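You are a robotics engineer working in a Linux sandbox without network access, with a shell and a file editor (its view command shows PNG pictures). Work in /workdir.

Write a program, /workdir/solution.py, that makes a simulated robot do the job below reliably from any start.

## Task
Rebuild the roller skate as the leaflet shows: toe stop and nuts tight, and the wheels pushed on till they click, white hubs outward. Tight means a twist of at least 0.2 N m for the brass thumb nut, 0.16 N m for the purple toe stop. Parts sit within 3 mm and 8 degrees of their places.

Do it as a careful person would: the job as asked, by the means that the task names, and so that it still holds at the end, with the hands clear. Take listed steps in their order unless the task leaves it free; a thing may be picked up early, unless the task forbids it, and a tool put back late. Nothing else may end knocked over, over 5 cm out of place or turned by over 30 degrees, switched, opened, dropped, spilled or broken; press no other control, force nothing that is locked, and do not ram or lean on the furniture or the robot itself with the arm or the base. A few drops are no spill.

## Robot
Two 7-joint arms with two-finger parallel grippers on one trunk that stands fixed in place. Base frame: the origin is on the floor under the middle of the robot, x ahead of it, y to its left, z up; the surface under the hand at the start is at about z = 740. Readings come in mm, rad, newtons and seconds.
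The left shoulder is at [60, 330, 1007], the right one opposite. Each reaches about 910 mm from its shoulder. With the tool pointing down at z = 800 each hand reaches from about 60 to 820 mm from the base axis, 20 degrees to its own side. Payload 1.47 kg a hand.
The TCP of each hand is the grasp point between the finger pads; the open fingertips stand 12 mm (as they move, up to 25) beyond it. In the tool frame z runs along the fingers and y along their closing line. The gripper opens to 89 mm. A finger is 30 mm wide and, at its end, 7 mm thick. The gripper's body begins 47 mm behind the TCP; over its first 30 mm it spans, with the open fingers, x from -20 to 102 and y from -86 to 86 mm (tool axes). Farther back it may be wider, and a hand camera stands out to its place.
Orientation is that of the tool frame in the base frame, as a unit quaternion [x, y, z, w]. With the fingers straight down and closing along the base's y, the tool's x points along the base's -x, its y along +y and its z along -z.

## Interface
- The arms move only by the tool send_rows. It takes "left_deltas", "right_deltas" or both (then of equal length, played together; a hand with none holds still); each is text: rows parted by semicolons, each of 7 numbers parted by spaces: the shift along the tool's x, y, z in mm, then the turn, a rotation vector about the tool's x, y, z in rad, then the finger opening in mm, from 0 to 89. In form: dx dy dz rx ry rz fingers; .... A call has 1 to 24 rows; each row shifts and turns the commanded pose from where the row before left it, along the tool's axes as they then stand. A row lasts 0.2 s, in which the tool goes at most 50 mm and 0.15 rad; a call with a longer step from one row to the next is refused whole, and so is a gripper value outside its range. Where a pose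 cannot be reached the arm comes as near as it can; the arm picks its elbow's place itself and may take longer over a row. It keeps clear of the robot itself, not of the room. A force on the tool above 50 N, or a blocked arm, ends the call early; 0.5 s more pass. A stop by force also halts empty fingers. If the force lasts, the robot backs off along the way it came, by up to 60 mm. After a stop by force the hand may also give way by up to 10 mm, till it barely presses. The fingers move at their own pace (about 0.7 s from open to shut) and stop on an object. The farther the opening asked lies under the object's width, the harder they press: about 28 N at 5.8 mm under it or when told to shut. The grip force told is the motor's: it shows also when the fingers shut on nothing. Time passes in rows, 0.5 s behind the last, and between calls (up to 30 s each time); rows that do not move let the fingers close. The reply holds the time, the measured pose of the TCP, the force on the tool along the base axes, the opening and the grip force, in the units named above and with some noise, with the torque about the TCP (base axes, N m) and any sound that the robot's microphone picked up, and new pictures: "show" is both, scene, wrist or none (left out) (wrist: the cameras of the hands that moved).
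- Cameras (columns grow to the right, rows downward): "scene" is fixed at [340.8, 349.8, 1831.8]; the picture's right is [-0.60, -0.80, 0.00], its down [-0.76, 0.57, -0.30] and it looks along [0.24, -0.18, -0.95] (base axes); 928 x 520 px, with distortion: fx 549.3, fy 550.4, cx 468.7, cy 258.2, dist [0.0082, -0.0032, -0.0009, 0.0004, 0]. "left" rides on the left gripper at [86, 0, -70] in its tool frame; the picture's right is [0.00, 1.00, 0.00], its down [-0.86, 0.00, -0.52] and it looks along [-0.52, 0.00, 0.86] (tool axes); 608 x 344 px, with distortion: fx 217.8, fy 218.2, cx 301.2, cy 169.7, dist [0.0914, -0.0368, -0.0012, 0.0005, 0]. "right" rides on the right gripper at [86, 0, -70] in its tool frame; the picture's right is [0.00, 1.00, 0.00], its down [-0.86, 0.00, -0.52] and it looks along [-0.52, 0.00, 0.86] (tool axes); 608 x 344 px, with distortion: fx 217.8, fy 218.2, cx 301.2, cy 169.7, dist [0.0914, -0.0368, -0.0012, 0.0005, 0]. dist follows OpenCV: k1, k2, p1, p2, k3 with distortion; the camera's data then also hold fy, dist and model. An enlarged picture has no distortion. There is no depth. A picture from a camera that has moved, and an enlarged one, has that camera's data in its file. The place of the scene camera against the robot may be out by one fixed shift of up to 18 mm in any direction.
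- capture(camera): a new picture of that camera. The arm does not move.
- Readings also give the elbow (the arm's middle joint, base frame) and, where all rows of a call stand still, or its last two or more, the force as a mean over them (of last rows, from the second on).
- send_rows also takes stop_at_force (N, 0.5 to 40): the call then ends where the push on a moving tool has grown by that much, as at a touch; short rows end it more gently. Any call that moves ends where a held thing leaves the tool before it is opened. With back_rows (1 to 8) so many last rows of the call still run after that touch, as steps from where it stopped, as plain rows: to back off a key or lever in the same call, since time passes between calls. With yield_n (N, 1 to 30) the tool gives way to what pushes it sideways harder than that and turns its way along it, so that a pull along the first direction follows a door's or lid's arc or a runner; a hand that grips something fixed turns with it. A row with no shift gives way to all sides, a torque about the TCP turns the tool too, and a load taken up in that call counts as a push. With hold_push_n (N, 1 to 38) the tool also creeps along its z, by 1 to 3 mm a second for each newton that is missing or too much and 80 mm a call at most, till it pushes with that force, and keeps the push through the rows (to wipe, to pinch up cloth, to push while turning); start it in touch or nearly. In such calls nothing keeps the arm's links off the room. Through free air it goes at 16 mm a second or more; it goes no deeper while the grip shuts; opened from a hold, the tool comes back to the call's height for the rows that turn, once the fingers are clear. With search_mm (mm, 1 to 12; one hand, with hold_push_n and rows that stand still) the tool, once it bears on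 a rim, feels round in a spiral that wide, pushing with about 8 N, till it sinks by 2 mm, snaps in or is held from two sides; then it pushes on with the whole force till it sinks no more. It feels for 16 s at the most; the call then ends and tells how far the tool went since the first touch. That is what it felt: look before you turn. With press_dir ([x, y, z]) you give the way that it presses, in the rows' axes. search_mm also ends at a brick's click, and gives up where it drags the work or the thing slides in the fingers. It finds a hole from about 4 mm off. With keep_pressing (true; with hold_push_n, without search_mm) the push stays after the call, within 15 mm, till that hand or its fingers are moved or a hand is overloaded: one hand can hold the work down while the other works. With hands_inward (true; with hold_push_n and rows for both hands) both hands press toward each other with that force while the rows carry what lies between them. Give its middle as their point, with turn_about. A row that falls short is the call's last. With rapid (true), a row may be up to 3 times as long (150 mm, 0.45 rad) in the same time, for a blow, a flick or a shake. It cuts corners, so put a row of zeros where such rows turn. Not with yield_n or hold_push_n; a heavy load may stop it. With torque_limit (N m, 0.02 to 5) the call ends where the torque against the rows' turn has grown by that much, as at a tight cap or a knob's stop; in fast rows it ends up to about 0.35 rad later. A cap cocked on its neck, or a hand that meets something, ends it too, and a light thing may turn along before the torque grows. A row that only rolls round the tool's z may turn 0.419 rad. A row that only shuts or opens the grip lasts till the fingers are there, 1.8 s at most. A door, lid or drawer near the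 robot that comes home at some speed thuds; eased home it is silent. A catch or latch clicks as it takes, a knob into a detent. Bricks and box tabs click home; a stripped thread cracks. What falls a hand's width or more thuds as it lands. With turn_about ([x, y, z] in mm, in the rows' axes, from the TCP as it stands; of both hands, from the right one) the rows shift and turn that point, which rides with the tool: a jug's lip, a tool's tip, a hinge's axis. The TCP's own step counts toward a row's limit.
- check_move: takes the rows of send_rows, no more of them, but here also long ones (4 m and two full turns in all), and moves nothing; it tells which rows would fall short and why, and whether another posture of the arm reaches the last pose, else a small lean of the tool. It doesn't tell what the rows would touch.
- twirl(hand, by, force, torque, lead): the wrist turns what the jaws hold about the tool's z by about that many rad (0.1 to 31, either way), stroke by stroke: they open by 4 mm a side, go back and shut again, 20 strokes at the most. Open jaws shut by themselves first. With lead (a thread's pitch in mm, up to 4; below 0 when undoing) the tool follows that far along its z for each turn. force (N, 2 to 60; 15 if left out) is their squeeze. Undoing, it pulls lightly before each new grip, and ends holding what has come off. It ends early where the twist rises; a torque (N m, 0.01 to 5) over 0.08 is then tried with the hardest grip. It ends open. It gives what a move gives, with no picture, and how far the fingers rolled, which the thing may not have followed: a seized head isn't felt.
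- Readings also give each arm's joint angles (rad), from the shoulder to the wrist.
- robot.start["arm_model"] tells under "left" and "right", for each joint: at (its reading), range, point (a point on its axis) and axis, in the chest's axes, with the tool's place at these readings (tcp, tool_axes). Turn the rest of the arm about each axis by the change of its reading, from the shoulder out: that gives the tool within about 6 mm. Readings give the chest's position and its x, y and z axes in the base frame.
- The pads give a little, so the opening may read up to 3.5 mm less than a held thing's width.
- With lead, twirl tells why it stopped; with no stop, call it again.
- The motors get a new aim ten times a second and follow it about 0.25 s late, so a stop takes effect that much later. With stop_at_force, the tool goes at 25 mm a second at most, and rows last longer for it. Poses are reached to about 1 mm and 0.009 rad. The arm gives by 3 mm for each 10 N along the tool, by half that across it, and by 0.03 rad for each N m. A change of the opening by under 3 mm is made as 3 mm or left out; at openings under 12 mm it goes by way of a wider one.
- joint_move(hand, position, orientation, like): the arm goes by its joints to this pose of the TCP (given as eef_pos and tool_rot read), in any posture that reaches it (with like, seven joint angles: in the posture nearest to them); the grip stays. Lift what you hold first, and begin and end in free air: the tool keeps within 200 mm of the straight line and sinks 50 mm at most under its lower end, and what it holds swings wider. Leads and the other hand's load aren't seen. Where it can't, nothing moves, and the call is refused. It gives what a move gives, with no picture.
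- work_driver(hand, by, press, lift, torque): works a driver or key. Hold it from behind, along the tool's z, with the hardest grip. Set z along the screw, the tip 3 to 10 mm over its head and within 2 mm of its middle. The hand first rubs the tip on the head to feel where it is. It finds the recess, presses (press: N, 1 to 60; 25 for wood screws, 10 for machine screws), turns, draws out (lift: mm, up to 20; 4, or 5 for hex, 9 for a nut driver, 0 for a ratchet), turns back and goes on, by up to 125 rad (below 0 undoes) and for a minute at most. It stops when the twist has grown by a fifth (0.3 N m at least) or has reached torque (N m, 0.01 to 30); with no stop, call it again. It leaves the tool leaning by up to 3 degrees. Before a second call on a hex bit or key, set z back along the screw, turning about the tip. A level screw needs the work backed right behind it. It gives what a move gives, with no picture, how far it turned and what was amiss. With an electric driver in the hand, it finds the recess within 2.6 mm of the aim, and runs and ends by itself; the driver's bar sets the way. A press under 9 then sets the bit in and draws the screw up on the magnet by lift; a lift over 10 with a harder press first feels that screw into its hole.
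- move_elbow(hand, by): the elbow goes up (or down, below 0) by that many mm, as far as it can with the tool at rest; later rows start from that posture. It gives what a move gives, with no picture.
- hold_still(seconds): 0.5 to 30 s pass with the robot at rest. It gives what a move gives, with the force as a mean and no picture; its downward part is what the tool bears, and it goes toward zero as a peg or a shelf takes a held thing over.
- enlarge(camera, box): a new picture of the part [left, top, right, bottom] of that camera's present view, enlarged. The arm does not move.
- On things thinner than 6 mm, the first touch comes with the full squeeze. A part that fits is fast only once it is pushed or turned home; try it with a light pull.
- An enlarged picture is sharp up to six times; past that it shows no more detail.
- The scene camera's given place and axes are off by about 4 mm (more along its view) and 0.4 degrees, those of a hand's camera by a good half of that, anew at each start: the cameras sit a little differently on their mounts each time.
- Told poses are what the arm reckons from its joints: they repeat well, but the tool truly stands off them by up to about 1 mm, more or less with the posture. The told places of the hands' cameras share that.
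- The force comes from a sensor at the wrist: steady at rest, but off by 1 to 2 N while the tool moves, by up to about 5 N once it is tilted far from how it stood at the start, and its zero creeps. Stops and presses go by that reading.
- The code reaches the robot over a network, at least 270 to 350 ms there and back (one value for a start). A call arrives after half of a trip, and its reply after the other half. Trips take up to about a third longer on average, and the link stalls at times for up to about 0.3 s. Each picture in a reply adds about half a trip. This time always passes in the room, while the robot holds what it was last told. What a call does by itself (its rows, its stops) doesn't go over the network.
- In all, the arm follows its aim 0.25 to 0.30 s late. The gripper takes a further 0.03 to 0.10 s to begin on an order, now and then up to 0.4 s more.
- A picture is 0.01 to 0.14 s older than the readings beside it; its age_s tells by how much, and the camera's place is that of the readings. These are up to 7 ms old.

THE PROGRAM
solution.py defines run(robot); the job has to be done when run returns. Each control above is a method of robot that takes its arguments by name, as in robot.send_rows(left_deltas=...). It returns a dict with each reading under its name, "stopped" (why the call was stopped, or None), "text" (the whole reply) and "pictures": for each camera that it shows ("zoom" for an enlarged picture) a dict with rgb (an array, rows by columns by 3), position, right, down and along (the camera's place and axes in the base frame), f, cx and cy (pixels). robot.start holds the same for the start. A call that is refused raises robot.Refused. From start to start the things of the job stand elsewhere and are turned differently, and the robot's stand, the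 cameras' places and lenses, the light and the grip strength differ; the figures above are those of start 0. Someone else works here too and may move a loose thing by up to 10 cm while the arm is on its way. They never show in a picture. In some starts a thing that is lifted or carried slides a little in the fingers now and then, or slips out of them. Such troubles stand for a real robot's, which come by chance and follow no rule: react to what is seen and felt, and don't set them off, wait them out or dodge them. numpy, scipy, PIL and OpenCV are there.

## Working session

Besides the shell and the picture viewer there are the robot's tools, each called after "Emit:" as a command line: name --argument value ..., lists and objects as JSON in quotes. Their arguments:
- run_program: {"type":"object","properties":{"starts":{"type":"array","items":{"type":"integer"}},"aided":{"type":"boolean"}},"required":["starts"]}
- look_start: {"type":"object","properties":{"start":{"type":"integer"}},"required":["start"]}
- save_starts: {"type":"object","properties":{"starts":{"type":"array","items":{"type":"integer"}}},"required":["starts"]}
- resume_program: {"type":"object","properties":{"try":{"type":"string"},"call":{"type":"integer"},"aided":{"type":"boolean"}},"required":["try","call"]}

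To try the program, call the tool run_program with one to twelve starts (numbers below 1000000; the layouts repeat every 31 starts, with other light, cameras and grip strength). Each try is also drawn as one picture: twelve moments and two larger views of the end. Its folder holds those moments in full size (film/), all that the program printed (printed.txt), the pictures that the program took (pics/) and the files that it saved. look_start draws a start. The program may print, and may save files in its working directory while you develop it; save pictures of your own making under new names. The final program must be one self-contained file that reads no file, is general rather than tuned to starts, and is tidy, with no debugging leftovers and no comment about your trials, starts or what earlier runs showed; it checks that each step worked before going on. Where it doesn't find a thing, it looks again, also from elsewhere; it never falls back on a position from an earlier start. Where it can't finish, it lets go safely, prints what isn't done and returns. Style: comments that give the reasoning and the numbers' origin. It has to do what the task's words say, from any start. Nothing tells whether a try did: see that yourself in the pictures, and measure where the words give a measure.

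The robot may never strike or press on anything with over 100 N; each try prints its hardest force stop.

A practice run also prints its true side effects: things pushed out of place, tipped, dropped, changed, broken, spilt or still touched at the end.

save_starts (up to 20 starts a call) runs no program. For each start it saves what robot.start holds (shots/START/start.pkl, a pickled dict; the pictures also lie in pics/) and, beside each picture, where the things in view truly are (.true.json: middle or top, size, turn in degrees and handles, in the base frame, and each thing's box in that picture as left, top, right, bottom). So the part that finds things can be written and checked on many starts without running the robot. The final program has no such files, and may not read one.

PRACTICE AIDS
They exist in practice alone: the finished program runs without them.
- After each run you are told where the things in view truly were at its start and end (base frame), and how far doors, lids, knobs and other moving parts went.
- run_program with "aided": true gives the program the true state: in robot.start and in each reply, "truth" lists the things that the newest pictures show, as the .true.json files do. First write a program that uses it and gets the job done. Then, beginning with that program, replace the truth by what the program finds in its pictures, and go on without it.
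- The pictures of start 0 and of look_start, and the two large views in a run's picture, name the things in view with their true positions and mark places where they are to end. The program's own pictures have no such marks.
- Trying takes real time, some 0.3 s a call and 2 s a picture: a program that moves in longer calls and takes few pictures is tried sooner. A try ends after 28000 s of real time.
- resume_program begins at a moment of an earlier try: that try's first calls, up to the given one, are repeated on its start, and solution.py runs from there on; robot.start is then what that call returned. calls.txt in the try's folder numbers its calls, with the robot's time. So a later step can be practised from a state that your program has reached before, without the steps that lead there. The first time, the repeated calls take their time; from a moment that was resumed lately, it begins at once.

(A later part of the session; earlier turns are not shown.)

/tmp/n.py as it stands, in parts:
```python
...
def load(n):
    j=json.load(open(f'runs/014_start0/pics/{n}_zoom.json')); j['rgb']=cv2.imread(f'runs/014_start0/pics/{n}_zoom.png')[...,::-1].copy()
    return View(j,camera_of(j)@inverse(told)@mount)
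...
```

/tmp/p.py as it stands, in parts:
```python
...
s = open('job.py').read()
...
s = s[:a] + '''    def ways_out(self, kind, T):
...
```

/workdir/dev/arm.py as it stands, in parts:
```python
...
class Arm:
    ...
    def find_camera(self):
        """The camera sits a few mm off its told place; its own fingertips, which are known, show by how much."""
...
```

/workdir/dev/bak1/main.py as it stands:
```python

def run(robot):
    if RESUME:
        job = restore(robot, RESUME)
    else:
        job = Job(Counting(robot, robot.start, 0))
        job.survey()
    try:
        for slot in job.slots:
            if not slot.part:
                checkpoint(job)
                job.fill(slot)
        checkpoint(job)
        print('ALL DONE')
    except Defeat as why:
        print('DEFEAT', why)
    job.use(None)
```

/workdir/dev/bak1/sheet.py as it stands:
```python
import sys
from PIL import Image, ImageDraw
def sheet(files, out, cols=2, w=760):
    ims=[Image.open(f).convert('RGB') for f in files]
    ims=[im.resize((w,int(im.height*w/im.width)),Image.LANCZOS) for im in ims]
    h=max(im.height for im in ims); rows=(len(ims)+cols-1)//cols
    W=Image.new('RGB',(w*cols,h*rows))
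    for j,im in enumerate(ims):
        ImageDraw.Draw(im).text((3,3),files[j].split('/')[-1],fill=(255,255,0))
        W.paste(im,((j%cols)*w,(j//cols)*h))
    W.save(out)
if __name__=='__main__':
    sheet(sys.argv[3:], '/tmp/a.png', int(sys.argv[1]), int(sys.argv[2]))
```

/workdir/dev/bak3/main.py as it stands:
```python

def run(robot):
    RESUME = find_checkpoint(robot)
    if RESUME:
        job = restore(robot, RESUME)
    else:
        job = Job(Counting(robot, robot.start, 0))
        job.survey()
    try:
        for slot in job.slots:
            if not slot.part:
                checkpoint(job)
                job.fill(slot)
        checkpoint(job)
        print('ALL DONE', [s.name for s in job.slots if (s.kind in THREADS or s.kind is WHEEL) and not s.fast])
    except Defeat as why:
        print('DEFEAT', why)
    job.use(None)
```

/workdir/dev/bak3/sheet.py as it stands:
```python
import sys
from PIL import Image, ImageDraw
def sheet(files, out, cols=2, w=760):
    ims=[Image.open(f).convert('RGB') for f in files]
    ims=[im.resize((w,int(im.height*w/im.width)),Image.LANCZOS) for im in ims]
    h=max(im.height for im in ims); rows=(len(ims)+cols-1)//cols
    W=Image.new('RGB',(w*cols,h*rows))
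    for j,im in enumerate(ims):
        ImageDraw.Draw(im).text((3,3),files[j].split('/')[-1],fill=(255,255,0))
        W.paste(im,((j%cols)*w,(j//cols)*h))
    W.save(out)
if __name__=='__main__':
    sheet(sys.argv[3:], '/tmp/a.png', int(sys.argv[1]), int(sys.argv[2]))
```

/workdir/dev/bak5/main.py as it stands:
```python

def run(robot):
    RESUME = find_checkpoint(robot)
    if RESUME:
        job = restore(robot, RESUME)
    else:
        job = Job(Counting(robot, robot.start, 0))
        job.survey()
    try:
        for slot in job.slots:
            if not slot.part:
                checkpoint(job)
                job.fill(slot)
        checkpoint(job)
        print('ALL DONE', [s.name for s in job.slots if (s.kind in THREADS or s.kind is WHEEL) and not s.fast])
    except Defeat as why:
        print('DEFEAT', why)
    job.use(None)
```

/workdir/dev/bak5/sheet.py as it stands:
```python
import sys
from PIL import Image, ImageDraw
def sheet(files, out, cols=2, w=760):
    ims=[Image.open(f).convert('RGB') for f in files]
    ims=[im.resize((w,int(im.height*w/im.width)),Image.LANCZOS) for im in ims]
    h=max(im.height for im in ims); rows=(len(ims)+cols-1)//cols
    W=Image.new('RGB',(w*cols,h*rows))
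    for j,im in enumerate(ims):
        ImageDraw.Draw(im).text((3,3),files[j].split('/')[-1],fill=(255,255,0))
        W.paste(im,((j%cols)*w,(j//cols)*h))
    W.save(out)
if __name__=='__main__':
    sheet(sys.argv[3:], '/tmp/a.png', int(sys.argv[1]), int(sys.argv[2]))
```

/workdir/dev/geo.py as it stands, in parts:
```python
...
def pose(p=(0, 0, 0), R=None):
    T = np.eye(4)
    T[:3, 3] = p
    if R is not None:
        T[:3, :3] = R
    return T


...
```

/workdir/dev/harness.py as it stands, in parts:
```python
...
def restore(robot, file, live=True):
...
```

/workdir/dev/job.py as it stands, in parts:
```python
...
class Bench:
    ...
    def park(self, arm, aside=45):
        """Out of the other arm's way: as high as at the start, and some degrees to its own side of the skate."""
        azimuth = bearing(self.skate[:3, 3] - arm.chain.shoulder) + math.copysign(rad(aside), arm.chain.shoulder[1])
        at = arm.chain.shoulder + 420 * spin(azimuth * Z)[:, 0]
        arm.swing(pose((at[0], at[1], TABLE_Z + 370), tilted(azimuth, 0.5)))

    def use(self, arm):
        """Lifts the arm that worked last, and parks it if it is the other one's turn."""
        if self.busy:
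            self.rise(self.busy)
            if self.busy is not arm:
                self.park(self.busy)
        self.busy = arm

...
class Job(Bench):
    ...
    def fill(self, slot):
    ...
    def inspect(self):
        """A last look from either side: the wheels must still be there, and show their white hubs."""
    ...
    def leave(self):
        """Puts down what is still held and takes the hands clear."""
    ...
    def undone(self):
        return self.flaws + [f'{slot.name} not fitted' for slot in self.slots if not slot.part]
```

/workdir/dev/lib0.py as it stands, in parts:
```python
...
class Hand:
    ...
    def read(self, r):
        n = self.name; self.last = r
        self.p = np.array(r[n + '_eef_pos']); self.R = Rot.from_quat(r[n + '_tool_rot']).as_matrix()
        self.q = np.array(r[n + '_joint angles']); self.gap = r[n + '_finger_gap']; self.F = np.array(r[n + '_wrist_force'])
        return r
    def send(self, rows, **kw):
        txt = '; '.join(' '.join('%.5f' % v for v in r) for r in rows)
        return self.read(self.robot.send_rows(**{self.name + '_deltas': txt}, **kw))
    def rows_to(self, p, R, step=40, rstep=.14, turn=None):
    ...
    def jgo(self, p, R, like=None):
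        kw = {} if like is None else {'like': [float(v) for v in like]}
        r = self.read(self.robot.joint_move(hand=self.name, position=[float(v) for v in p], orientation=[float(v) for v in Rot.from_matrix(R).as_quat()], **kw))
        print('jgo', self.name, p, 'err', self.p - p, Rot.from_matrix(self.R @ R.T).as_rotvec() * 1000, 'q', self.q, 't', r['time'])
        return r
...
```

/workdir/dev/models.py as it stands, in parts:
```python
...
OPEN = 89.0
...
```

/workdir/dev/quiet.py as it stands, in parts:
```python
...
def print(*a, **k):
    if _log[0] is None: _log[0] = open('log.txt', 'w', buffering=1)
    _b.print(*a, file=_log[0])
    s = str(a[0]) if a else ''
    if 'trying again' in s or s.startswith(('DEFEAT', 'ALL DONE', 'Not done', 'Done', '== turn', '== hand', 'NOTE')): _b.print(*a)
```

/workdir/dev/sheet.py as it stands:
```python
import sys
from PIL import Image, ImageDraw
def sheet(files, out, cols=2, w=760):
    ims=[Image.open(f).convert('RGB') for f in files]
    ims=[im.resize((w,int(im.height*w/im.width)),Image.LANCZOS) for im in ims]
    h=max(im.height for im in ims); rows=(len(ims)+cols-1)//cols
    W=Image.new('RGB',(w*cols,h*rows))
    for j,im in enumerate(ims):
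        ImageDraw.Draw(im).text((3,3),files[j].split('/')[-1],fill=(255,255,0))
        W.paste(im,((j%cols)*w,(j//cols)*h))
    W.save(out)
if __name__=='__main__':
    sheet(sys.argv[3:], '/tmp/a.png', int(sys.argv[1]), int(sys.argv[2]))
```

View /tmp/a.png

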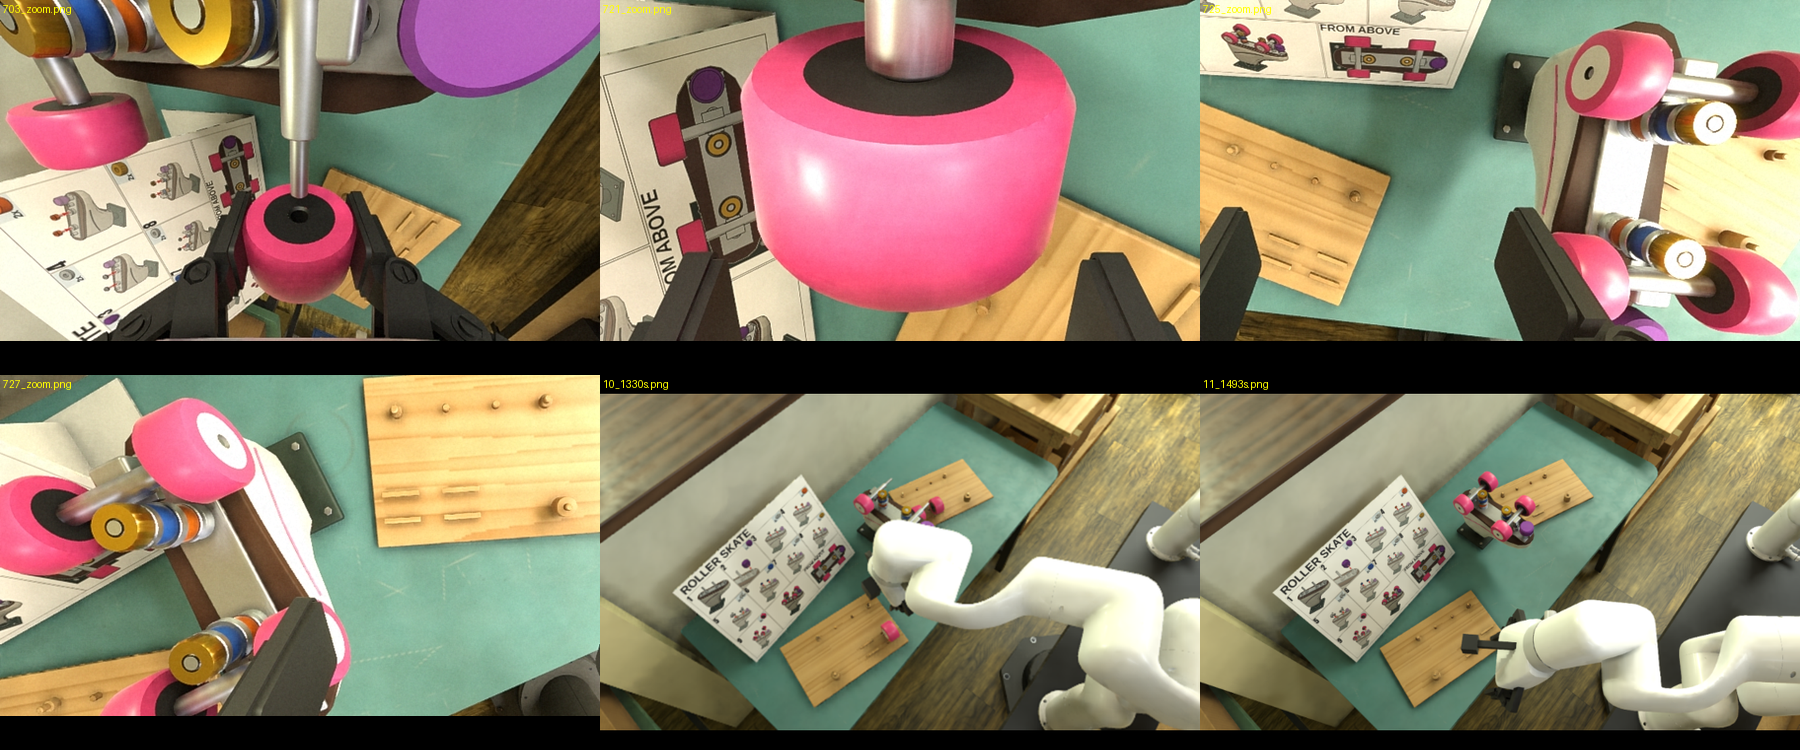

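```bash
cd /workdir; wc -l runs/066_start147/calls.txt; awk '{printf "%s:%s:%s ", $1,$2,$4}' runs/066_start147/calls.txt | sed 's/send_rows/s/g; s/joint_move/J/g; s/enlarge/e/g' | cut -c1-20000 | tr ' ' '\n' | tail -n +640 | tr '\n' ' '; ls runs/066_start147/film; cat dev/mk.sh; cat dev/main.py; cat dev/final.sh
```

```text
930 runs/066_start147/calls.txt
640:1343.9:s 641:1345.0:s 642:1346.1:s 643:1347.1:s 644:1348.2:s 645:1349.3:s 646:1350.3:s 647:1351.5:s 648:1352.7:s 649:1353.9:s 650:1354.9:s 651:1356.0:s 652:1357.1:s 653:1358.6:s 654:1359.7:s 655:1360.8:s 656:1362.0:s 657:1363.2:s 658:1364.5:s 659:1365.5:s 660:1366.7:s 661:1367.8:s 662:1368.8:s 663:1369.9:s 664:1370.9:s 665:1372.0:s 666:1373.1:s 667:1374.2:s 668:1375.2:s 669:1376.3:s 670:1377.4:s 671:1378.5:s 672:1379.5:s 673:1380.6:s 674:1381.9:s 675:1383.0:s 676:1384.0:s 677:1385.1:s 678:1386.6:s 679:1387.6:s 680:1388.7:s 681:1389.7:s 682:1391.0:s 683:1392.1:s 684:1393.1:s 685:1394.2:s 686:1395.2:s 687:1396.4:s 688:1397.5:s 689:1398.7:s 690:1399.7:s 691:1400.8:s 692:1401.8:s 693:1402.9:s 694:1404.0:s 695:1405.1:s 696:1406.1:s 697:1407.2:s 698:1408.3:s 699:1409.5:s 700:1410.7:s 701:1411.7:s 702:1412.7:s 703:1413.8:s 704:1415.3:s 705:1415.7:e 706:1419.5:s 707:1421.8:J 708:1424.9:J 709:1427.2:s 710:1427.5:e 711:1431.5:s 712:1433.5:s 713:1438.3:s 714:1438.7:e 715:1441.2:s 716:1445.0:s 717:1446.0:s 718:1447.1:s 719:1448.2:s 720:1449.2:s 721:1450.3:s 722:1451.3:s 723:1452.4:s 724:1453.5:s 725:1454.6:s 726:1456.1:s 727:1457.4:s 728:1458.6:s 729:1460.3:s 730:1460.7:e 731:1463.8:s 732:1466.7:J 733:1469.6:J 734:1471.9:s 735:1472.3:e 736:1476.3:s 737:1478.3:s 738:1483.2:s 739:1483.5:e 740:1486.0:s 741:1489.8:s 742:1490.9:s 743:1491.9:s 744:1493.0:s 745:1494.1:s 746:1495.2:s 747:1496.4:s 748:1497.5:s 749:1498.6:s 750:1499.7:s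 751:1501.2:s 752:1502.6:s 753:1504.0:s 754:1505.6:s 755:1506.0:e 756:1509.2:s 757:1511.0:J 758:1513.2:s 759:1513.6:e 760:1517.4:s 761:1519.4:s 762:1522.4:s 763:1524.5:s 764:1527.8:J 765:1530.3:J 766:1532.3:s 767:1532.7:e 768:1534.8:J 769:1537.3:J 770:1539.7:s 771:1540.1:e 772:1540.7:e 773:1546.7:s 774:1547.1:e 775:1553.9:J 776:1556.9:J 777:1559.1:s 778:1559.5:e 779:1563.5:s 780:1565.5:s 781:1567.7:s 782:1569.4:s 783:1572.2:J 784:1573.9:s 785:1574.3:e 786:1576.0:J 787:1576.3:e 788:1577.0:e 789:1581.3:s 790:1581.6:e 791:1593.0:J 792:1595.6:s 793:1596.0:e 794:1600.1:s 795:1601.7:s 796:1602.8:s 797:1603.9:s 798:1605.1:s 799:1607.1:s 800:1613.2:s 801:1614.7:s 802:1615.9:s 803:1617.4:s 804:1618.7:s 805:1640.1:s 806:1641.8:s 807:1643.2:s 808:1662.9:s 809:1664.4:s 810:1666.0:s 811:1667.1:s 812:1688.1:s 813:1689.7:s 814:1690.7:s 815:1713.2:s 816:1714.6:s 817:1715.8:s 818:1739.0:s 819:1740.4:s 820:1741.5:s 821:1770.1:s 822:1771.0:J 823:1772.1:s 824:1776.1:J 825:1777.8:s 826:1778.1:e 827:1781.2:J 828:1783.2:J 829:1783.5:e 830:1786.5:J 831:1788.9:J 832:1789.2:e 833:1792.0:J 834:1792.3:e 835:1793.8:J 836:1794.2:e 837:1795.0:e 838:1795.6:e 839:1800.9:e 840:1807.3:e 841:1816.4:s 842:1816.7:e 843:1824.5:s 844:1826.5:J 845:1829.0:J 846:1829.3:e 847:1830.0:e 848:1837.4:s 849:1837.8:e 850:1870.1:J 851:1873.2:J 852:1875.8:s 853:1876.2:e 854:1880.9:s 855:1882.7:s 856:1884.6:s 857:1886.9:s 858:1888.4:s 859:1891.3:J 860:1893.0:J 861:1893.4:e 862:1896.1:J 863:1899.0:J 864:1901.4:s 865:1901.8:e 866:1902.4:e 867:1908.7:s 868:1909.1:e 869:1923.4:J 870:1927.2:J 871:1929.6:s 872:1930.0:e 873:1934.6:s 874:1936.1:s 875:1937.2:s 876:1938.2:s 877:1939.5:s 878:1941.7:s 879:1947.5:s 880:1950.0:s 881:1950.3:e 882:1954.5:s 883:1958.3:s 884:1959.4:s 885:1965.2:s 886:1966.4:s 887:1967.4:s 888:1968.5:s 889:1969.5:s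 890:1970.6:s 891:1971.7:s 892:1972.8:s 893:1973.9:s 894:1975.0:s 895:1976.4:s 896:1977.7:s 897:1979.1:s 898:1980.8:s 899:1981.2:e 900:1985.8:s 901:1990.4:J 902:1992.7:s 903:1993.1:e 904:1997.5:s 905:1999.5:s 906:2005.3:s 907:2008.6:s 908:2009.0:e 909:2012.0:s 910:2016.0:s 911:2027.9:s 912:2029.0:s 913:2030.1:s 914:2031.1:s 915:2032.2:s 916:2033.3:s 917:2034.8:s 918:2036.0:s 919:2037.3:s 920:2039.0:s 921:2039.4:e 922:2042.2:s 923:2045.5:J 924:2047.4:J 925:2047.7:e 926:2050.7:J 927:2053.5:J 928:2055.7:s 929:2056.0:e 930:2058.3:J  00_0s.png
01_51s.png
02_105s.png
03_192s.png
04_306s.png
05_483s.png
06_705s.png
07_875s.png
08_1077s.png
09_1398s.png
10_1739s.png
11_2058s.png
#!/bin/bash
# mk.sh main [resume-file]
cd /workdir/dev
{ cat geo.py models.py arm.py plan.py job.py $EXTRA dbg.py quiet.py stub.py harness.py $1.py; echo "RESUME = '$2'"; echo "COUNT = ${3:-99}"; } > ../solution.py
python3 -m py_compile ../solution.py

def run(robot):
    RESUME = find_checkpoint(robot)
    job = restore(robot, RESUME) if RESUME else Job(Counting(robot, robot.start, 0))
    try:
        if not RESUME:
            job.survey()
        for slot in job.slots:
            if not slot.part:
                checkpoint(job)
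                job.fill(slot)
        checkpoint(job)
        job.inspect()
    except (Defeat, robot.Refused) as why:
        print('DEFEAT', why)
    finally:
        job.leave()
    print(f'Not done: {"; ".join(job.undone())}.' if job.undone() else 'Done: the skate is rebuilt.')
#!/bin/bash
# final.sh [out] : the tidy build
cd /workdir/dev
cat head.py geo.py models.py arm.py plan.py job.py run.py | grep -v '#D$' > ${1:-../solution.py}
python3 -m py_compile ${1:-../solution.py}
```

View /workdir/runs/066_start147/film.png

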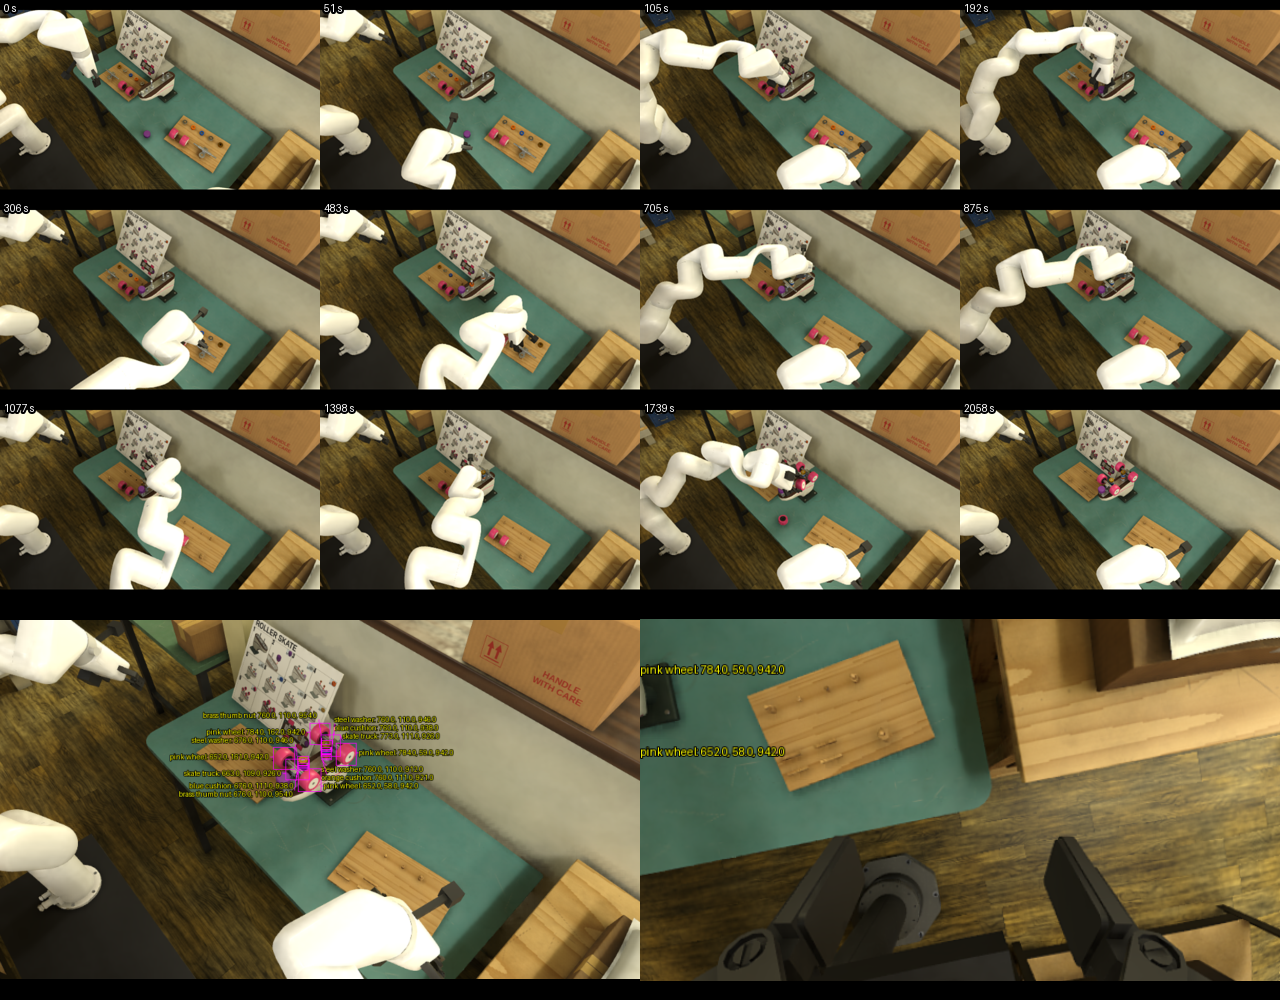

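Emit:
save_starts --starts '[147]'

```text
shots/147: start.pkl, pics/000_scene.true.json, pics/000_right.true.json, pics/000_left.true.json
```

```bash
cd /workdir/dev; cat harness.py; echo ------; cat dbg.py | head -60; echo -----; cat quiet.py stub.py | head -60; grep -n "refusal" -B6 -A4 arm.py; grep -h -i "refus" ../runs/0[4-6]*/log.txt 2>/dev/null | cut -c1-260 | sed 's/^[0-9. ]*//' | sort | uniq -c | sort -rn | head -20
```

```text
HOLD = False
PROBE = False
STEPS, MORE = 8, 0.15
class Counting:
    def __init__(self, robot, start, n): self._r, self.start, self.n = robot, start, n
    def __getattr__(self, name):
        f = getattr(self._r, name)
        if name == 'Refused': return f
        def call(**kw):
            self.n += 1
            return f(**kw)
        return call
KINDS = {k.name: k for k in (WASHER, ORANGE, BLUE, NUT, TOE_STOP, WHEEL, TRUCK)}
def checkpoint(job):
    st = dict(n=job.robot.n, start=job.robot.start, skate=job.skate, fixtures=[(s.T, s.half, s.is_round) for s in job.fixtures], boards=job.boards,
              parts=[(p.kind.name, p.T, job.slots.index(p.slot) if p.slot else None, p.last, p.last[:3, 3]) for p in job.parts],
              fast=[s.fast for s in job.slots], arms=[(a.aim, a.mount, a.opening) for a in job.arms], busy=job.arms.index(job.busy) if job.busy else None)
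    pickle.dump(st, open(f'ck{job.robot.n}.pkl', 'wb')); print('CHECKPOINT', job.robot.n)
def restore(robot, file, live=True):
    st = pickle.load(open(file, 'rb'))
    job = Job(Counting(robot, st['start'], st['n']))
    job.skate = st['skate']
    if 'boards' not in st:
        stub_survey(job, 0); job.skate = st['skate']
        st['parts'] = [p + (q.home, q.near) for p, q in zip(st['parts'], job.parts)]; job.parts = []
    else:
        job.boards = st['boards']
        for T, side in zip(job.boards, (1, -1)): job.fixtures += board_layout(side)[1].placed(T)
    for name, T, k, home, near in st['parts']:
        p = Part(KINDS[name], home); job.parts.append(p); p.T, p.last = T, T if T is not None else pose(near)
        if k is not None: p.slot = job.slots[k]; p.slot.part = p
    for s, f in zip(job.slots, st.get('fast', [bool(s.part) for s in job.slots])): s.fast = f
    for a, s in zip(job.arms, st['arms']):
        a.aim, a.mount, a.opening = s
        if live: a.send([np.zeros(6)])
    job.busy = None if st['busy'] is None else job.arms[st['busy']]
    return job
def find_checkpoint(robot):
    import glob
    if robot.start['time'] < 1: return ''
    best = []
    for f in glob.glob('/workdir/runs/*/ck*.pkl'):
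        n = int(f.split('ck')[-1][:-4])
        try: lines = open(os.path.dirname(f) + '/calls.txt').read().splitlines()
        except OSError: continue
        t = [float(l.split()[1]) for l in lines if l.split()[0] == str(n)]
        if t and abs(t[0] - robot.start['time']) < 60:
            st = pickle.load(open(f, 'rb'))
            best.append((sum(np.linalg.norm(a[0][:3, 3] - robot.start[s + '_eef_pos']) for a, s in zip(st['arms'], ('left', 'right'))) + 0.1 * abs(t[0] - robot.start['time']), f))
    print('NOTE resuming', min(best))
    assert min(best)[0] < 8
    return min(best)[1]
------


import pickle, os, time as _time
np.set_printoptions(precision=2, suppress=True, linewidth=200)
TRACE = [True]
_n = [0]
_seen = set()
def trace(arm, reply):
    if not TRACE[0] or not hasattr(arm, 'aim'): return
    import inspect
    names = [f.function for f in inspect.stack(0)[2:6]]
    names = [n for n in names if n not in ('send', 'run', '<module>')][:3]
    extra = [l for l in reply['text'].split('\n') if not l.startswith(('left_', 'right_', 'time', 'chest', 'left joints allow', 'right joints allow'))]
    print(f"{reply['time']:.1f} {arm.name[0]} {'<'.join(names)} p{arm.T[:3,3].round(1)} F{arm.force} M{arm.torque} g{arm.gap} q{' '.join('%.1f' % v for v in arm.joints)}", *extra)
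def save_fit(name, view, items, note=''):
    im = view.rgb.copy()
    for it in items:
        _, uv, n = view.outline(it[0], it[1], it[2] if len(it) > 2 else (), spacing=6)
        for u in uv[view.inside(uv)]:
            cv2.circle(im, tuple(int(round(a * 16)) for a in u), 14, (0, 255, 0), -1, cv2.LINE_AA, 4)
    cv2.putText(im, note, (4, im.shape[0] - 6), 0, 0.45, (255, 255, 0), 1, cv2.LINE_AA)
    _n[0] += 1
    pickle.dump((view.rgb, view.eye, view.axes, view.f, view.centre, view.dist, [(s.T, s.half, s.is_round) for s in view.screens], [it[1] for it in items]), open(f'v{_n[0]:03d}_{name}.pkl'.replace(' ', '_'), 'wb'))
    cv2.imwrite(f'f{_n[0]:03d}_{name}.jpg'.replace(' ', '_'), im[..., ::-1], [cv2.IMWRITE_JPEG_QUALITY, 88])
def deg(R): return np.degrees(rotvec_of(R[:3, :3]))
-----

import builtins as _b
_log = [None]
def print(*a, **k):
    if _log[0] is None: _log[0] = open('log.txt', 'w', buffering=1)
    _b.print(*a, file=_log[0])
    s = str(a[0]) if a else ''
    if 'trying again' in s or s.startswith(('DEFEAT', 'ALL DONE', 'Not done', 'Done', '== turn', '== hand', 'NOTE')): _b.print(*a)

def stub_survey(job, start):
    import json, glob
    L = {}
    for f in glob.glob(f'/workdir/shots/{start}/pics/*.true.json'):
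        for t in json.load(open(f))['things']: L[(t['name'], tuple(t['centre']))] = t
    job.skate = pose((718.8, 109.7, 902)) if start != 19 else pose((580, -425, 900.3), spin(rad(-43) * Z))
    nuts = [np.array(k[1]) for k in L if k[0] == 'brass thumb nut']; blues = [np.array(k[1]) for k in L if k[0] == 'blue cushion']
    for b in blues:
        n = min(nuts, key=lambda n: np.linalg.norm(n - b)); side = 1 if (inverse(job.skate) @ np.r_[b, 1])[1] > 0 else -1
        T = pose((b[0], b[1], 750), spin((bearing(n - b) - side * math.pi / 2) * Z))
        parts, shape = board_layout(side)
        job.boards.append(T); job.fixtures += shape.placed(T); job.parts += [Part(k, T @ P) for k, P in parts]
    job.parts.append(Part(TOE_STOP, pose((528, -20, 755)) if start != 19 else pose((380, -400, 755))))
129-        """Goes by the joints, which also untwists the arm."""
130-        like = self.chain.solve(T[None])[0][0]
131-        try:
132-            self.read(self.robot.joint_move(hand=self.name, position=T[:3, 3].tolist(), like=like.tolist(),
133-                                            orientation=Rotation.from_matrix(T[:3, :3]).as_quat().tolist()))
134-            self.aim = self.T if self.stopped else T
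135:        except self.robot.Refused as refusal:
136:            print('REFUSED', refusal)  #D
137-            self.move(T)  # both ends are high up, so the straight way is free too
138-
139-    def fingers(self, opening):
140-        self.opening = opening
```

```bash
cd /workdir; ls -d runs/*_start{23,54,85,116}; for d in runs/*_start{23,54,116}; do echo $d $(ls $d | grep '^ck' | tr '\n' ' '); done; cd dev; P=../runs/066_start147/pics; ls $P | grep png | tail -48 | tr '\n' ' '; python3 - <<'E'
import json,glob
for f in glob.glob('/workdir/shots/147/pics/*scene.true.json'):
    for t in json.load(open(f))['things']: print(t['name'], t['centre'])
E
```

```text
runs/051_start23
runs/052_start23
runs/053_start54
runs/059_start116
runs/051_start23
runs/052_start23 ck111.pkl ck125.pkl ck143.pkl ck160.pkl ck178.pkl ck196.pkl ck214.pkl ck230.pkl ck25.pkl
runs/053_start54 ck110.pkl ck124.pkl ck141.pkl ck156.pkl ck176.pkl ck194.pkl ck214.pkl ck230.pkl ck246.pkl ck25.pkl ck263.pkl ck279.pkl ck426.pkl ck628.pkl ck653.pkl ck679.pkl ck704.pkl ck728.pkl
runs/059_start116 ck107.pkl ck122.pkl ck138.pkl ck154.pkl ck169.pkl ck186.pkl ck205.pkl ck220.pkl ck236.pkl ck25.pkl ck253.pkl ck268.pkl ck421.pkl ck590.pkl ck613.pkl ck640.pkl ck663.pkl ck685.pkl
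328_zoom.png 334_zoom.png 535_zoom.png 540_zoom.png 545_zoom.png 766_zoom.png 771_zoom.png 775_zoom.png 791_zoom.png 797_zoom.png 801_zoom.png 817_zoom.png 821_zoom.png 829_zoom.png 833_zoom.png 834_zoom.png 836_zoom.png 841_zoom.png 848_zoom.png 850_zoom.png 851_zoom.png 853_zoom.png 856_zoom.png 897_zoom.png 900_zoom.png 903_zoom.png 905_zoom.png 907_zoom.png 908_zoom.png 909_zoom.png 910_zoom.png 911_zoom.png 913_zoom.png 917_zoom.png 918_zoom.png 921_zoom.png 925_zoom.png 933_zoom.png 937_zoom.png 938_zoom.png 940_zoom.png 944_zoom.png 954_zoom.png 972_zoom.png 976_zoom.png 981_zoom.png 995_zoom.png 999_zoom.png steel washer [725.0, 267.0, 760.0]
orange cushion [721.0, 322.0, 756.0]
blue cushion [717.0, 376.0, 755.0]
steel washer [713.0, 431.0, 760.0]
skate truck [609.0, 437.0, 773.0]
steel washer [718.0, -113.0, 760.0]
orange cushion [727.0, -168.0, 756.0]
blue cushion [736.0, -222.0, 755.0]
steel washer [746.0, -276.0, 760.0]
skate truck [645.0, -306.0, 773.0]
pink wheel [621.0, 256.0, 780.0]
pink wheel [616.0, 324.0, 780.0]
brass thumb nut [709.0, 489.0, 755.0]
pink wheel [614.0, -128.0, 780.0]
pink wheel [625.0, -195.0, 780.0]
brass thumb nut [756.0, -333.0, 755.0]ls: cannot access 'runs/*_start85': No such file or directory
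```

```bash
cd /workdir/dev; cat > e26.py <<'E'

def run(robot):
    st = pickle.load(open('/workdir/runs/059_start116/ck640.pkl', 'rb'))
    st['start'] = pickle.load(open('/workdir/shots/147/start.pkl', 'rb'))
    pickle.dump(st, open('mix.pkl', 'wb'))
    job = restore(robot, 'mix.pkl')
    for a in job.arms:
        a.aim = a.T
        a.opening = OPEN
    print('NOTE', [s.name for s in job.slots if not s.part], [(p.kind.name, p.T[:3, 3]) for p in job.parts if not p.slot], [a.T[:3, 3] for a in job.arms])
    job.busy = min(job.arms, key=lambda a: a.T[2, 3])
    job.use(None)
    for a in job.arms:
        job.park(a)
        a.mount = a.told_mount
        a.find_camera()
    for p in job.parts:
        if not p.slot and p.T[1, 3] < 100:
            p.T, p.last = None, pose((530, 20, 760))
    try:
        for slot in job.slots:
            if not slot.part:
                job.fill(slot)
        job.inspect()
    except (Defeat, robot.Refused) as why:
        print('DEFEAT', why)
    finally:
        job.leave()
    print(f'Not done: {"; ".join(job.undone())}.' if job.undone() else 'Done: the skate is rebuilt.')
E
python3 - <<'E'
import pickle,numpy as np
st=pickle.load(open('/workdir/runs/059_start116/ck640.pkl','rb'))
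print(st['skate'][:3,3]); print([(p[0],p[1][:3,3].round(),p[2]) for p in st['parts'] if p[0]=='wheel'])
E
P=../runs/066_start147/pics; python3 sheet.py 4 450 $P/{834,836,841,848,850,851,853,856,897,900,911,913}_zoom.png; ./mk.sh e26 ""
```

```text
[719.52689672 109.54904033 902.81716929]
[('wheel', array([623., 257., 781.]), None), ('wheel', array([786., 160., 943.]), 13), ('wheel', array([ 614., -129.,  781.]), None), ('wheel', array([785.,  58., 943.]), 14)]
```

View /tmp/a.png

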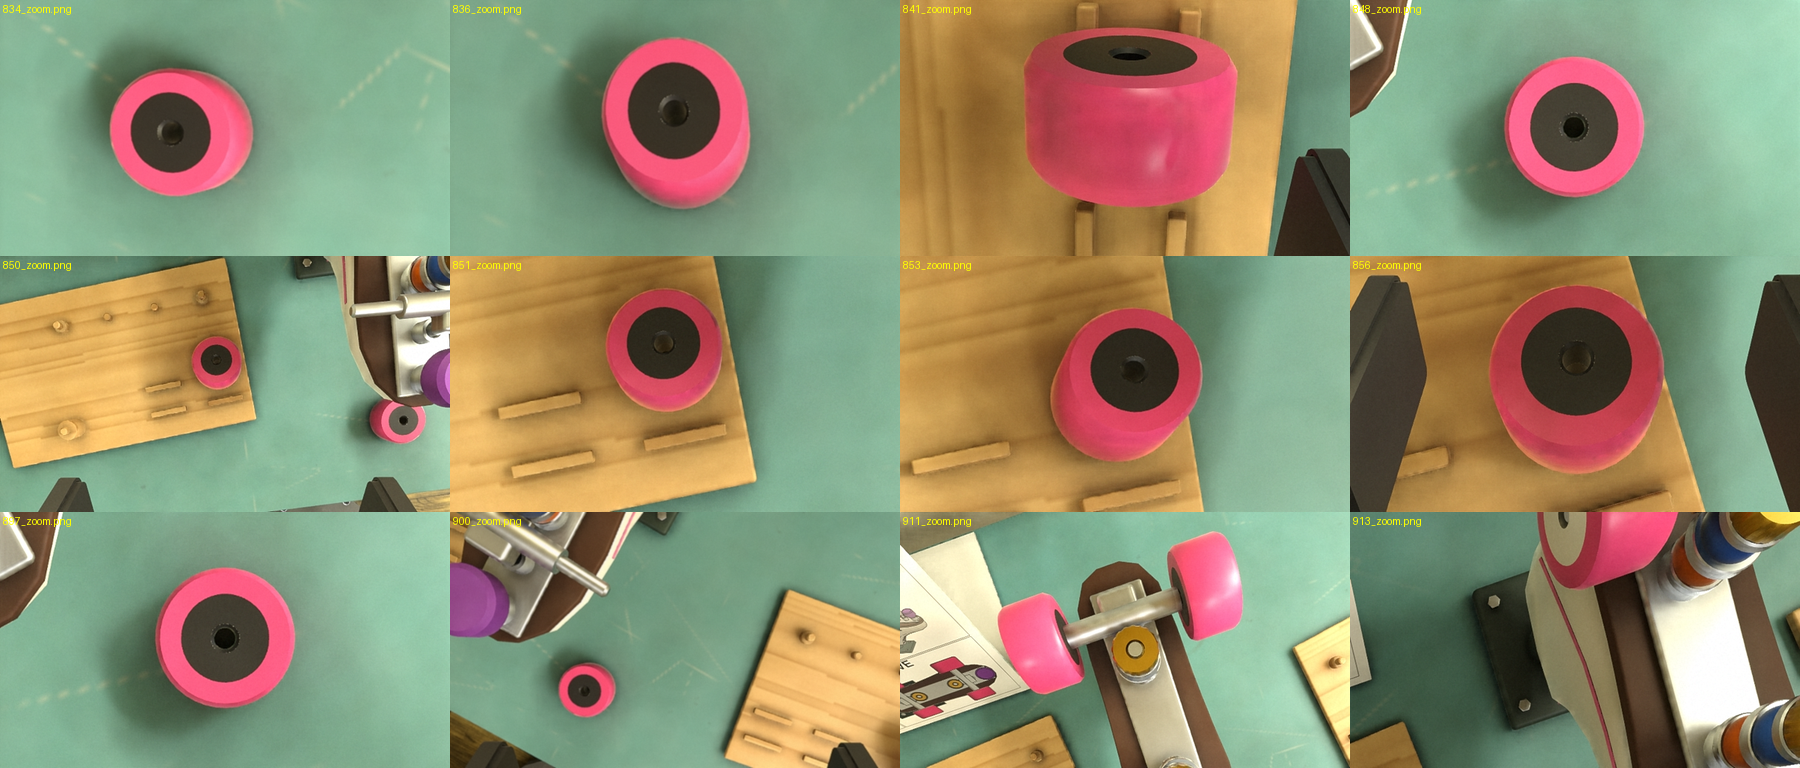

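```bash
cd /workdir/dev; python3 - <<'E'
s=open('e26.py').read()
s=s.replace("""        if not p.slot and p.T[1, 3] < 100:
            p.T, p.last = None, pose((530, 20, 760))
""","""        if not p.slot:
            p.T, p.last = None, pose((560, 110, 760) if p.T[1, 3] < 100 else (660, 250, 765))
""")
open('e26.py','w').write(s)
E
./mk.sh e26 ""
```

```text
(no output)
```

Emit:
resume_program --try "066_start147" --call 790

```text
start 147: the program ran to its end; ended at 2247 s after 241 calls; force stops 0; side effects: none; picture: runs/068_start147/film.png
truly, at the start (base frame, mm): steel washer middle [725.0, 267.0, 760.0], turned -86.0 degrees; orange cushion middle [721.0, 322.0, 756.0], turned -86.0 degrees; blue cushion middle [717.0, 376.0, 755.0], turned -86.0 degrees; steel washer middle [713.0, 431.0, 760.0], turned -86.0 degrees; skate truck middle [609.0, 437.0, 773.0], turned 4.0 degrees; steel washer middle [718.0, -113.0, 760.0], turned -80.0 degrees; orange cushion middle [727.0, -168.0, 756.0], turned -80.0 degrees; blue cushion middle [736.0, -222.0, 755.0], turned -80.0 degrees; steel washer middle [746.0, -276.0, 760.0], turned -80.0 degrees; skate truck middle [645.0, -306.0, 773.0], turned 10.0 degrees; pink wheel middle [621.0, 256.0, 780.0], turned -63.0 degrees; pink wheel middle [616.0, 324.0, 780.0], turned -63.0 degrees; brass thumb nut middle [709.0, 489.0, 755.0], turned -86.0 degrees; pink wheel middle [614.0, -128.0, 780.0], turned -103.0 degrees; pink wheel middle [625.0, -195.0, 780.0], turned -103.0 degrees; brass thumb nut middle [756.0, -333.0, 755.0], turned -80.0 degrees
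truly, at the end (base frame, mm): steel washer middle [760.0, 110.0, 912.0], turned -53.0 degrees; orange cushion middle [760.0, 111.0, 921.0], turned -161.0 degrees; blue cushion middle [760.0, 110.0, 938.0], turned -25.0 degrees; steel washer middle [760.0, 110.0, 946.0], turned -18.0 degrees; skate truck middle [773.0, 111.0, 926.0], turned 0.0 degrees; steel washer middle [677.0, 110.0, 912.0], turned -38.0 degrees; orange cushion middle [676.0, 110.0, 921.0], turned -10.0 degrees; blue cushion middle [676.0, 111.0, 938.0], turned -25.0 degrees; steel washer middle [676.0, 110.0, 946.0], turned -130.0 degrees; skate truck middle [663.0, 109.0, 926.0], turned 180.0 degrees; pink wheel middle [652.0, 58.0, 942.0], turned 0.0 degrees; pink wheel middle [784.0, 162.0, 942.0], turned -180.0 degrees; brass thumb nut middle [760.0, 110.0, 954.0], turned 10.0 degrees; pink wheel middle [652.0, 161.0, 942.0], turned 180.0 degrees; pink wheel middle [784.0, 59.0, 942.0], turned 0.0 degrees; brass thumb nut middle [676.0, 110.0, 954.0], turned 47.0 degrees
NOTE ['front right wheel', 'front left wheel'] [('wheel', array([622.86, 256.61, 781.13])), ('wheel', array([ 613.81, -128.59,  780.94]))] [array([ 528.5,  395.2, 1044.9]), array([ 472. , -412.9, 1110.4])]
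front right wheel: the way with the wheel ended early: out of reach; trying again
front right wheel: the wheel slipped out of the fingers; trying again
== turn over wheel: left cost 9.82 w 54.0 z [ 0.25 -0.43 -0.87] [ 659.57   29.52 1042.41] fit
front right wheel: the wheel slipped out of the fingers; trying again
== turn: drag wheel right 7.4 [602.4   93.09 770.02] [-35.    60.62   0.  ] [ 0.67  0.46 -0.58]
== turn over wheel: left cost 9.15 w 54.0 z [ 0.64  0.   -0.77] [ 659.57   29.52 1043.08] fit
== turn over wheel: right cost 7.87 w 54.0 z [ 0.32 -0.12 -0.94] [ 659.57   29.52 1036.26] fit
front left wheel: the wheel slipped out of the fingers; trying again
== turn over wheel: right cost 7.60 w 54.0 z [ 0.17 -0.03 -0.99] [ 659.57   29.52 1039.93] fit
Done: the skate is rebuilt.
```

```bash
cd /workdir; grep -n -m1 "ended early" runs/068_start147/log.txt; awk 'NR<=200' runs/068_start147/log.txt | grep -n -B22 -A22 -m1 "ended early" | cut -c1-520
```

```text
42:front right wheel: the way with the wheel ended early: out of reach; trying again
20-1609.9 l swing<overlook<sightings p[ 517.8  129.1 1046.4] F[-0.7 -0.5 -1.1] M[ 0.05 -0.18  0.05] g88.8 q0.4 -0.2 -0.0 2.2 0.0 0.7 -0.0
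21-  wide wheel [560. 110. 755.] [[557.0, 77.0, 755.0], [575.0, 42.0, 755.0], [536.0, 43.0, 755.0]]
22-  stray 0.8 [558.47  57.01 754.82] [ 0.   -0.01 -1.  ]
23-1616.8 l move<measure<sightings p[ 367.9  100.5 1045.4] F[-0.7 -0.3 -0.8] M[ 0.04 -0.14  0.03] g88.8 q0.5 -0.7 0.2 2.6 0.0 0.8 0.2
24-  two looks 0.68 [558.47  56.25 754.54] [-0.  0. -1.] leaning 0.69 [558.46  56.25 754.51] [-0.  0. -1.]
25-  air -0.5
26-  hub -1.0 0.99 [69. 64. 51.] [255.  96. 133.]
27-  room 0.0 True
28-== front right wheel: left cost 5.13 from [649.07 258.67 768.67] z [ 0.85 -0.   -0.52] -> [ 0.32 -0.34 -0.88] arc 0
29-1628.4 l swing<take<attempt p[ 634.6  258.3 1046.1] F[-0.7 -0.5 -1.1] M[ 0.08 -0.2   0.07] g88.8 q-1.1 -0.2 1.2 2.4 -0.1 -0.2 0.3
30-1630.9 l move<take<attempt p[633.9 258.9 841.6] F[-0.9 -0.5 -0.9] M[ 0.08 -0.2   0.06] g74.0 q-2.2 -0.7 2.3 2.4 -0.1 -0.8 0.7
31-  pick wheel 0.71 (array([649.15, 256.52, 770.71]), array([ 0.08, -2.14,  2.04]), array([-0., -0.,  0.]))
32-  hub -1.0 0.92 [44. 39. 27.] [172.  55.  64.]
33-1635.3 l move<take<attempt p[634.3 255.9 777.2] F[-0.7 -0.4 -0.9] M[ 0.08 -0.18  0.05] g74.0 q-2.3 -1.0 2.4 2.3 -0.0 -0.9 0.7
34-1637.3 l fingers<take<attempt p[634.3 256.1 777.4] F[-0.6 -0.3 -0.9] M[ 0.06 -0.17  0.04] g52.8 q-2.3 -1.0 2.4 2.3 -0.0 -0.9 0.7
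35-1643.1 l move<carry<slide_on p[ 645.2   83.6 1030.6] F[-0.3 -0.1 -1.7] M[-0.01 -0.15  0.03] g52.8 q-2.6 -0.1 2.9 2.2 -0.5 -0.2 2.2
36-1644.4 l move<carry<slide_on p[ 645.1   80.4 1029.7] F[-1.  -0.2 -2.2] M[-0.03 -0.24  0.08] g52.8 q-2.8 -0.1 3.1 2.2 -0.6 -0.2 2.3 left hand out of reach, approached as far as the arm can: row 1 (row 1: joint 3 at its end (1 is at the shoulder); short by 7.0 mm and 0.087 rad)
37-1645.7 l move<rise<carry p[ 637.9   83.4 1040.7] F[-0.5 -0.3 -1.3] M[ 0.   -0.14  0.07] g52.8 q-2.8 -0.1 3.1 2.2 -0.6 -0.2 2.3 left hand out of reach, approached as far as the arm can: row 2 (row 2: joint 3 at its end (1 is at the shoulder); short by 6.0 mm and 0.0 rad)
38-1647.8 l move<rise<carry p[ 635.1   85.8 1046.5] F[-0.9 -0.3 -1.7] M[ 0.01 -0.19  0.09] g52.8 q-2.8 -0.1 3.1 2.2 -0.6 -0.2 2.3
39-REFUSED it found no way there; nothing moved
40-1650.1 l move<swing<carry p[ 634.3   84.3 1045.5] F[-0.1  0.2 -1.5] M[-0.03 -0.11  0.01] g52.8 q-2.8 -0.1 3.1 2.2 -0.6 -0.2 2.3 left hand out of reach, approached as far as the arm can: row 1 (row 1: joint 3 at its end (1 is at the shoulder); short by 12.0 mm and 0.14 rad)
41-1651.1 l move<carry<slide_on p[ 634.5   82.4 1043. ] F[-0.2 -0.6 -1.4] M[ 0.03 -0.11  0.07] g52.8 q-2.8 -0.1 3.0 2.2 -0.6 -0.2 2.3 left hand out of reach, approached as far as the arm can: row 1 (row 1: joint 3 at its end (1 is at the shoulder); short by 18.0 mm and 0.122 rad)
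42:front right wheel: the way with the wheel ended early: out of reach; trying again
43-  lay down left 22.8 [ 677.32 -161.22  782.04] [0.87 0.   0.5 ]
44-1673.1 l move<carry<lay_down p[ 632.9   80.1 1048.5] F[-0.8 -1.3 -2.4] M[ 0.04 -0.21  0.12] g52.8 q-2.7 -0.1 3.0 2.2 -0.4 -0.2 2.1 left hand out of reach, approached as far as the arm can: row 2 (row 2: joint 3 at its end (1 is at the shoulder); short by 11.0 mm and 0.0 rad)
45-REFUSED it found no way there; nothing moved
46-1677.0 l move<swing<carry p[ 660.  -120.2 1048.2] F[-1.2 -0.5 -0.9] M[ 0.06 -0.24  0.06] g0.0 q-1.6 -1.4 1.4 1.4 1.3 0.9 3.1 left hand out of reach, approached as far as the arm can: row 11 (row 11: joint 7 at its end (1 is at the shoulder); short by 3.0 mm and 0.017 rad) heard: thud stopped in row 12 (left hand): the held thing left the tool; the commanded pose is now the measured one
47-1678.4 l move<carry<lay_down p[ 660.  -121.4 1040.1] F[-0.8 -0.4 -1. ] M[ 0.07 -0.2   0.05] g0.0 q-1.6 -1.6 1.2 1.4 1.6 1.0 3.1 left hand out of reach, approached as far as the arm can: row 1 (row 1: joint 7 at its end (1 is at the shoulder); short by 30.0 mm and 0.035 rad)
48-front right wheel: the wheel slipped out of the fingers; trying again
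49-1679.7 l move<rise<use p[ 657.3 -119.5 1044.8] F[-0.6 -0.4 -1. ] M[ 0.06 -0.19  0.05] g0.0 q-1.6 -1.6 1.2 1.4 1.6 1.1 3.0
50-1684.2 l swing<overlook<in_place p[ 517.2   77.4 1045.3] F[-0.8 -0.4 -0.6] M[ 0.03 -0.16  0.04] g0.0 q0.5 -0.2 0.0 2.2 0.0 0.7 -0.0
51-1685.9 l fingers<overlook<in_place p[ 517.2   77.5 1045.7] F[-0.9 -0.5 -0.6] M[ 0.06 -0.16  0.05] g88.8 q0.5 -0.2 0.0 2.2 0.0 0.7 0.0
52-  stock wheel 0.8 [558.47  56.31 755.02] [-0.04  0.45  0.08]
53-1689.3 l swing<park<use p[ 436.2  516.8 1110. ] F[-0.8 -0.4 -0.7] M[ 0.11 -0.17  0.  ] g88.8 q-0.4 -0.6 -0.0 2.3 -0.0 0.9 0.0
54-1691.3 r swing<overlook<sightings p[ 630.7 -134.4 1045.1] F[-0.3  0.1  0.4] M[-0.01  0.01 -0.04] g43.6 q0.3 0.1 0.1 1.9 -0.0 0.7 0.0
55-1692.8 r fingers<overlook<sightings p[ 630.2 -135.4 1045.5] F[-1.   0.1 -0.2] M[-0.01 -0.11 -0.05] g88.8 q0.3 0.1 0.1 1.9 -0.0 0.7 0.0
56-  wide wheel [ 673.54 -122.35  755.  ] []
57-1694.7 r swing<overlook<sightings p[ 696.1 -173.7 1045.5] F[-1.   0.1 -0.1] M[-0.02 -0.1  -0.04] g88.8 q0.2 0.3 0.0 1.6 -0.0 0.8 0.0
58-  wide wheel [ 739.66 -164.44  755.  ] []
59-1697.2 r swing<overlook<sightings p[ 506.4 -177.6 1045.2] F[-1.   0.2 -0.5] M[-0.02 -0.13 -0.07] g88.8 q0.3 -0.3 0.0 2.3 0.0 0.7 -0.0
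60-  wide wheel [ 549.66 -164.53  755.  ] []
61-1700.2 r swing<park<use p[ 472.7 -411.7 1110. ] F[-1.2 -0.2 -0.1] M[ 0.03 -0.13  0.  ] g88.8 q-0.2 -0.6 -0.0 2.3 0.0 0.9 0.0
62-1702.3 l swing<overlook<sightings p[ 654.3   54.6 1045.2] F[-0.9 -0.2 -1. ] M[ 0.01 -0.18  0.03] g88.8 q0.4 0.3 0.0 1.6 -0.0 0.8 0.0
63-  wide wheel [739.57  18.56 755.  ] []
64-1704.5 l swing<overlook<sightings p[ 509.8   41.7 1046.6] F[-0.7 -0.4 -0.5] M[ 0.04 -0.13  0.04] g88.8 q0.5 -0.1 0.1 2.1 0.0 0.7 -0.0
```

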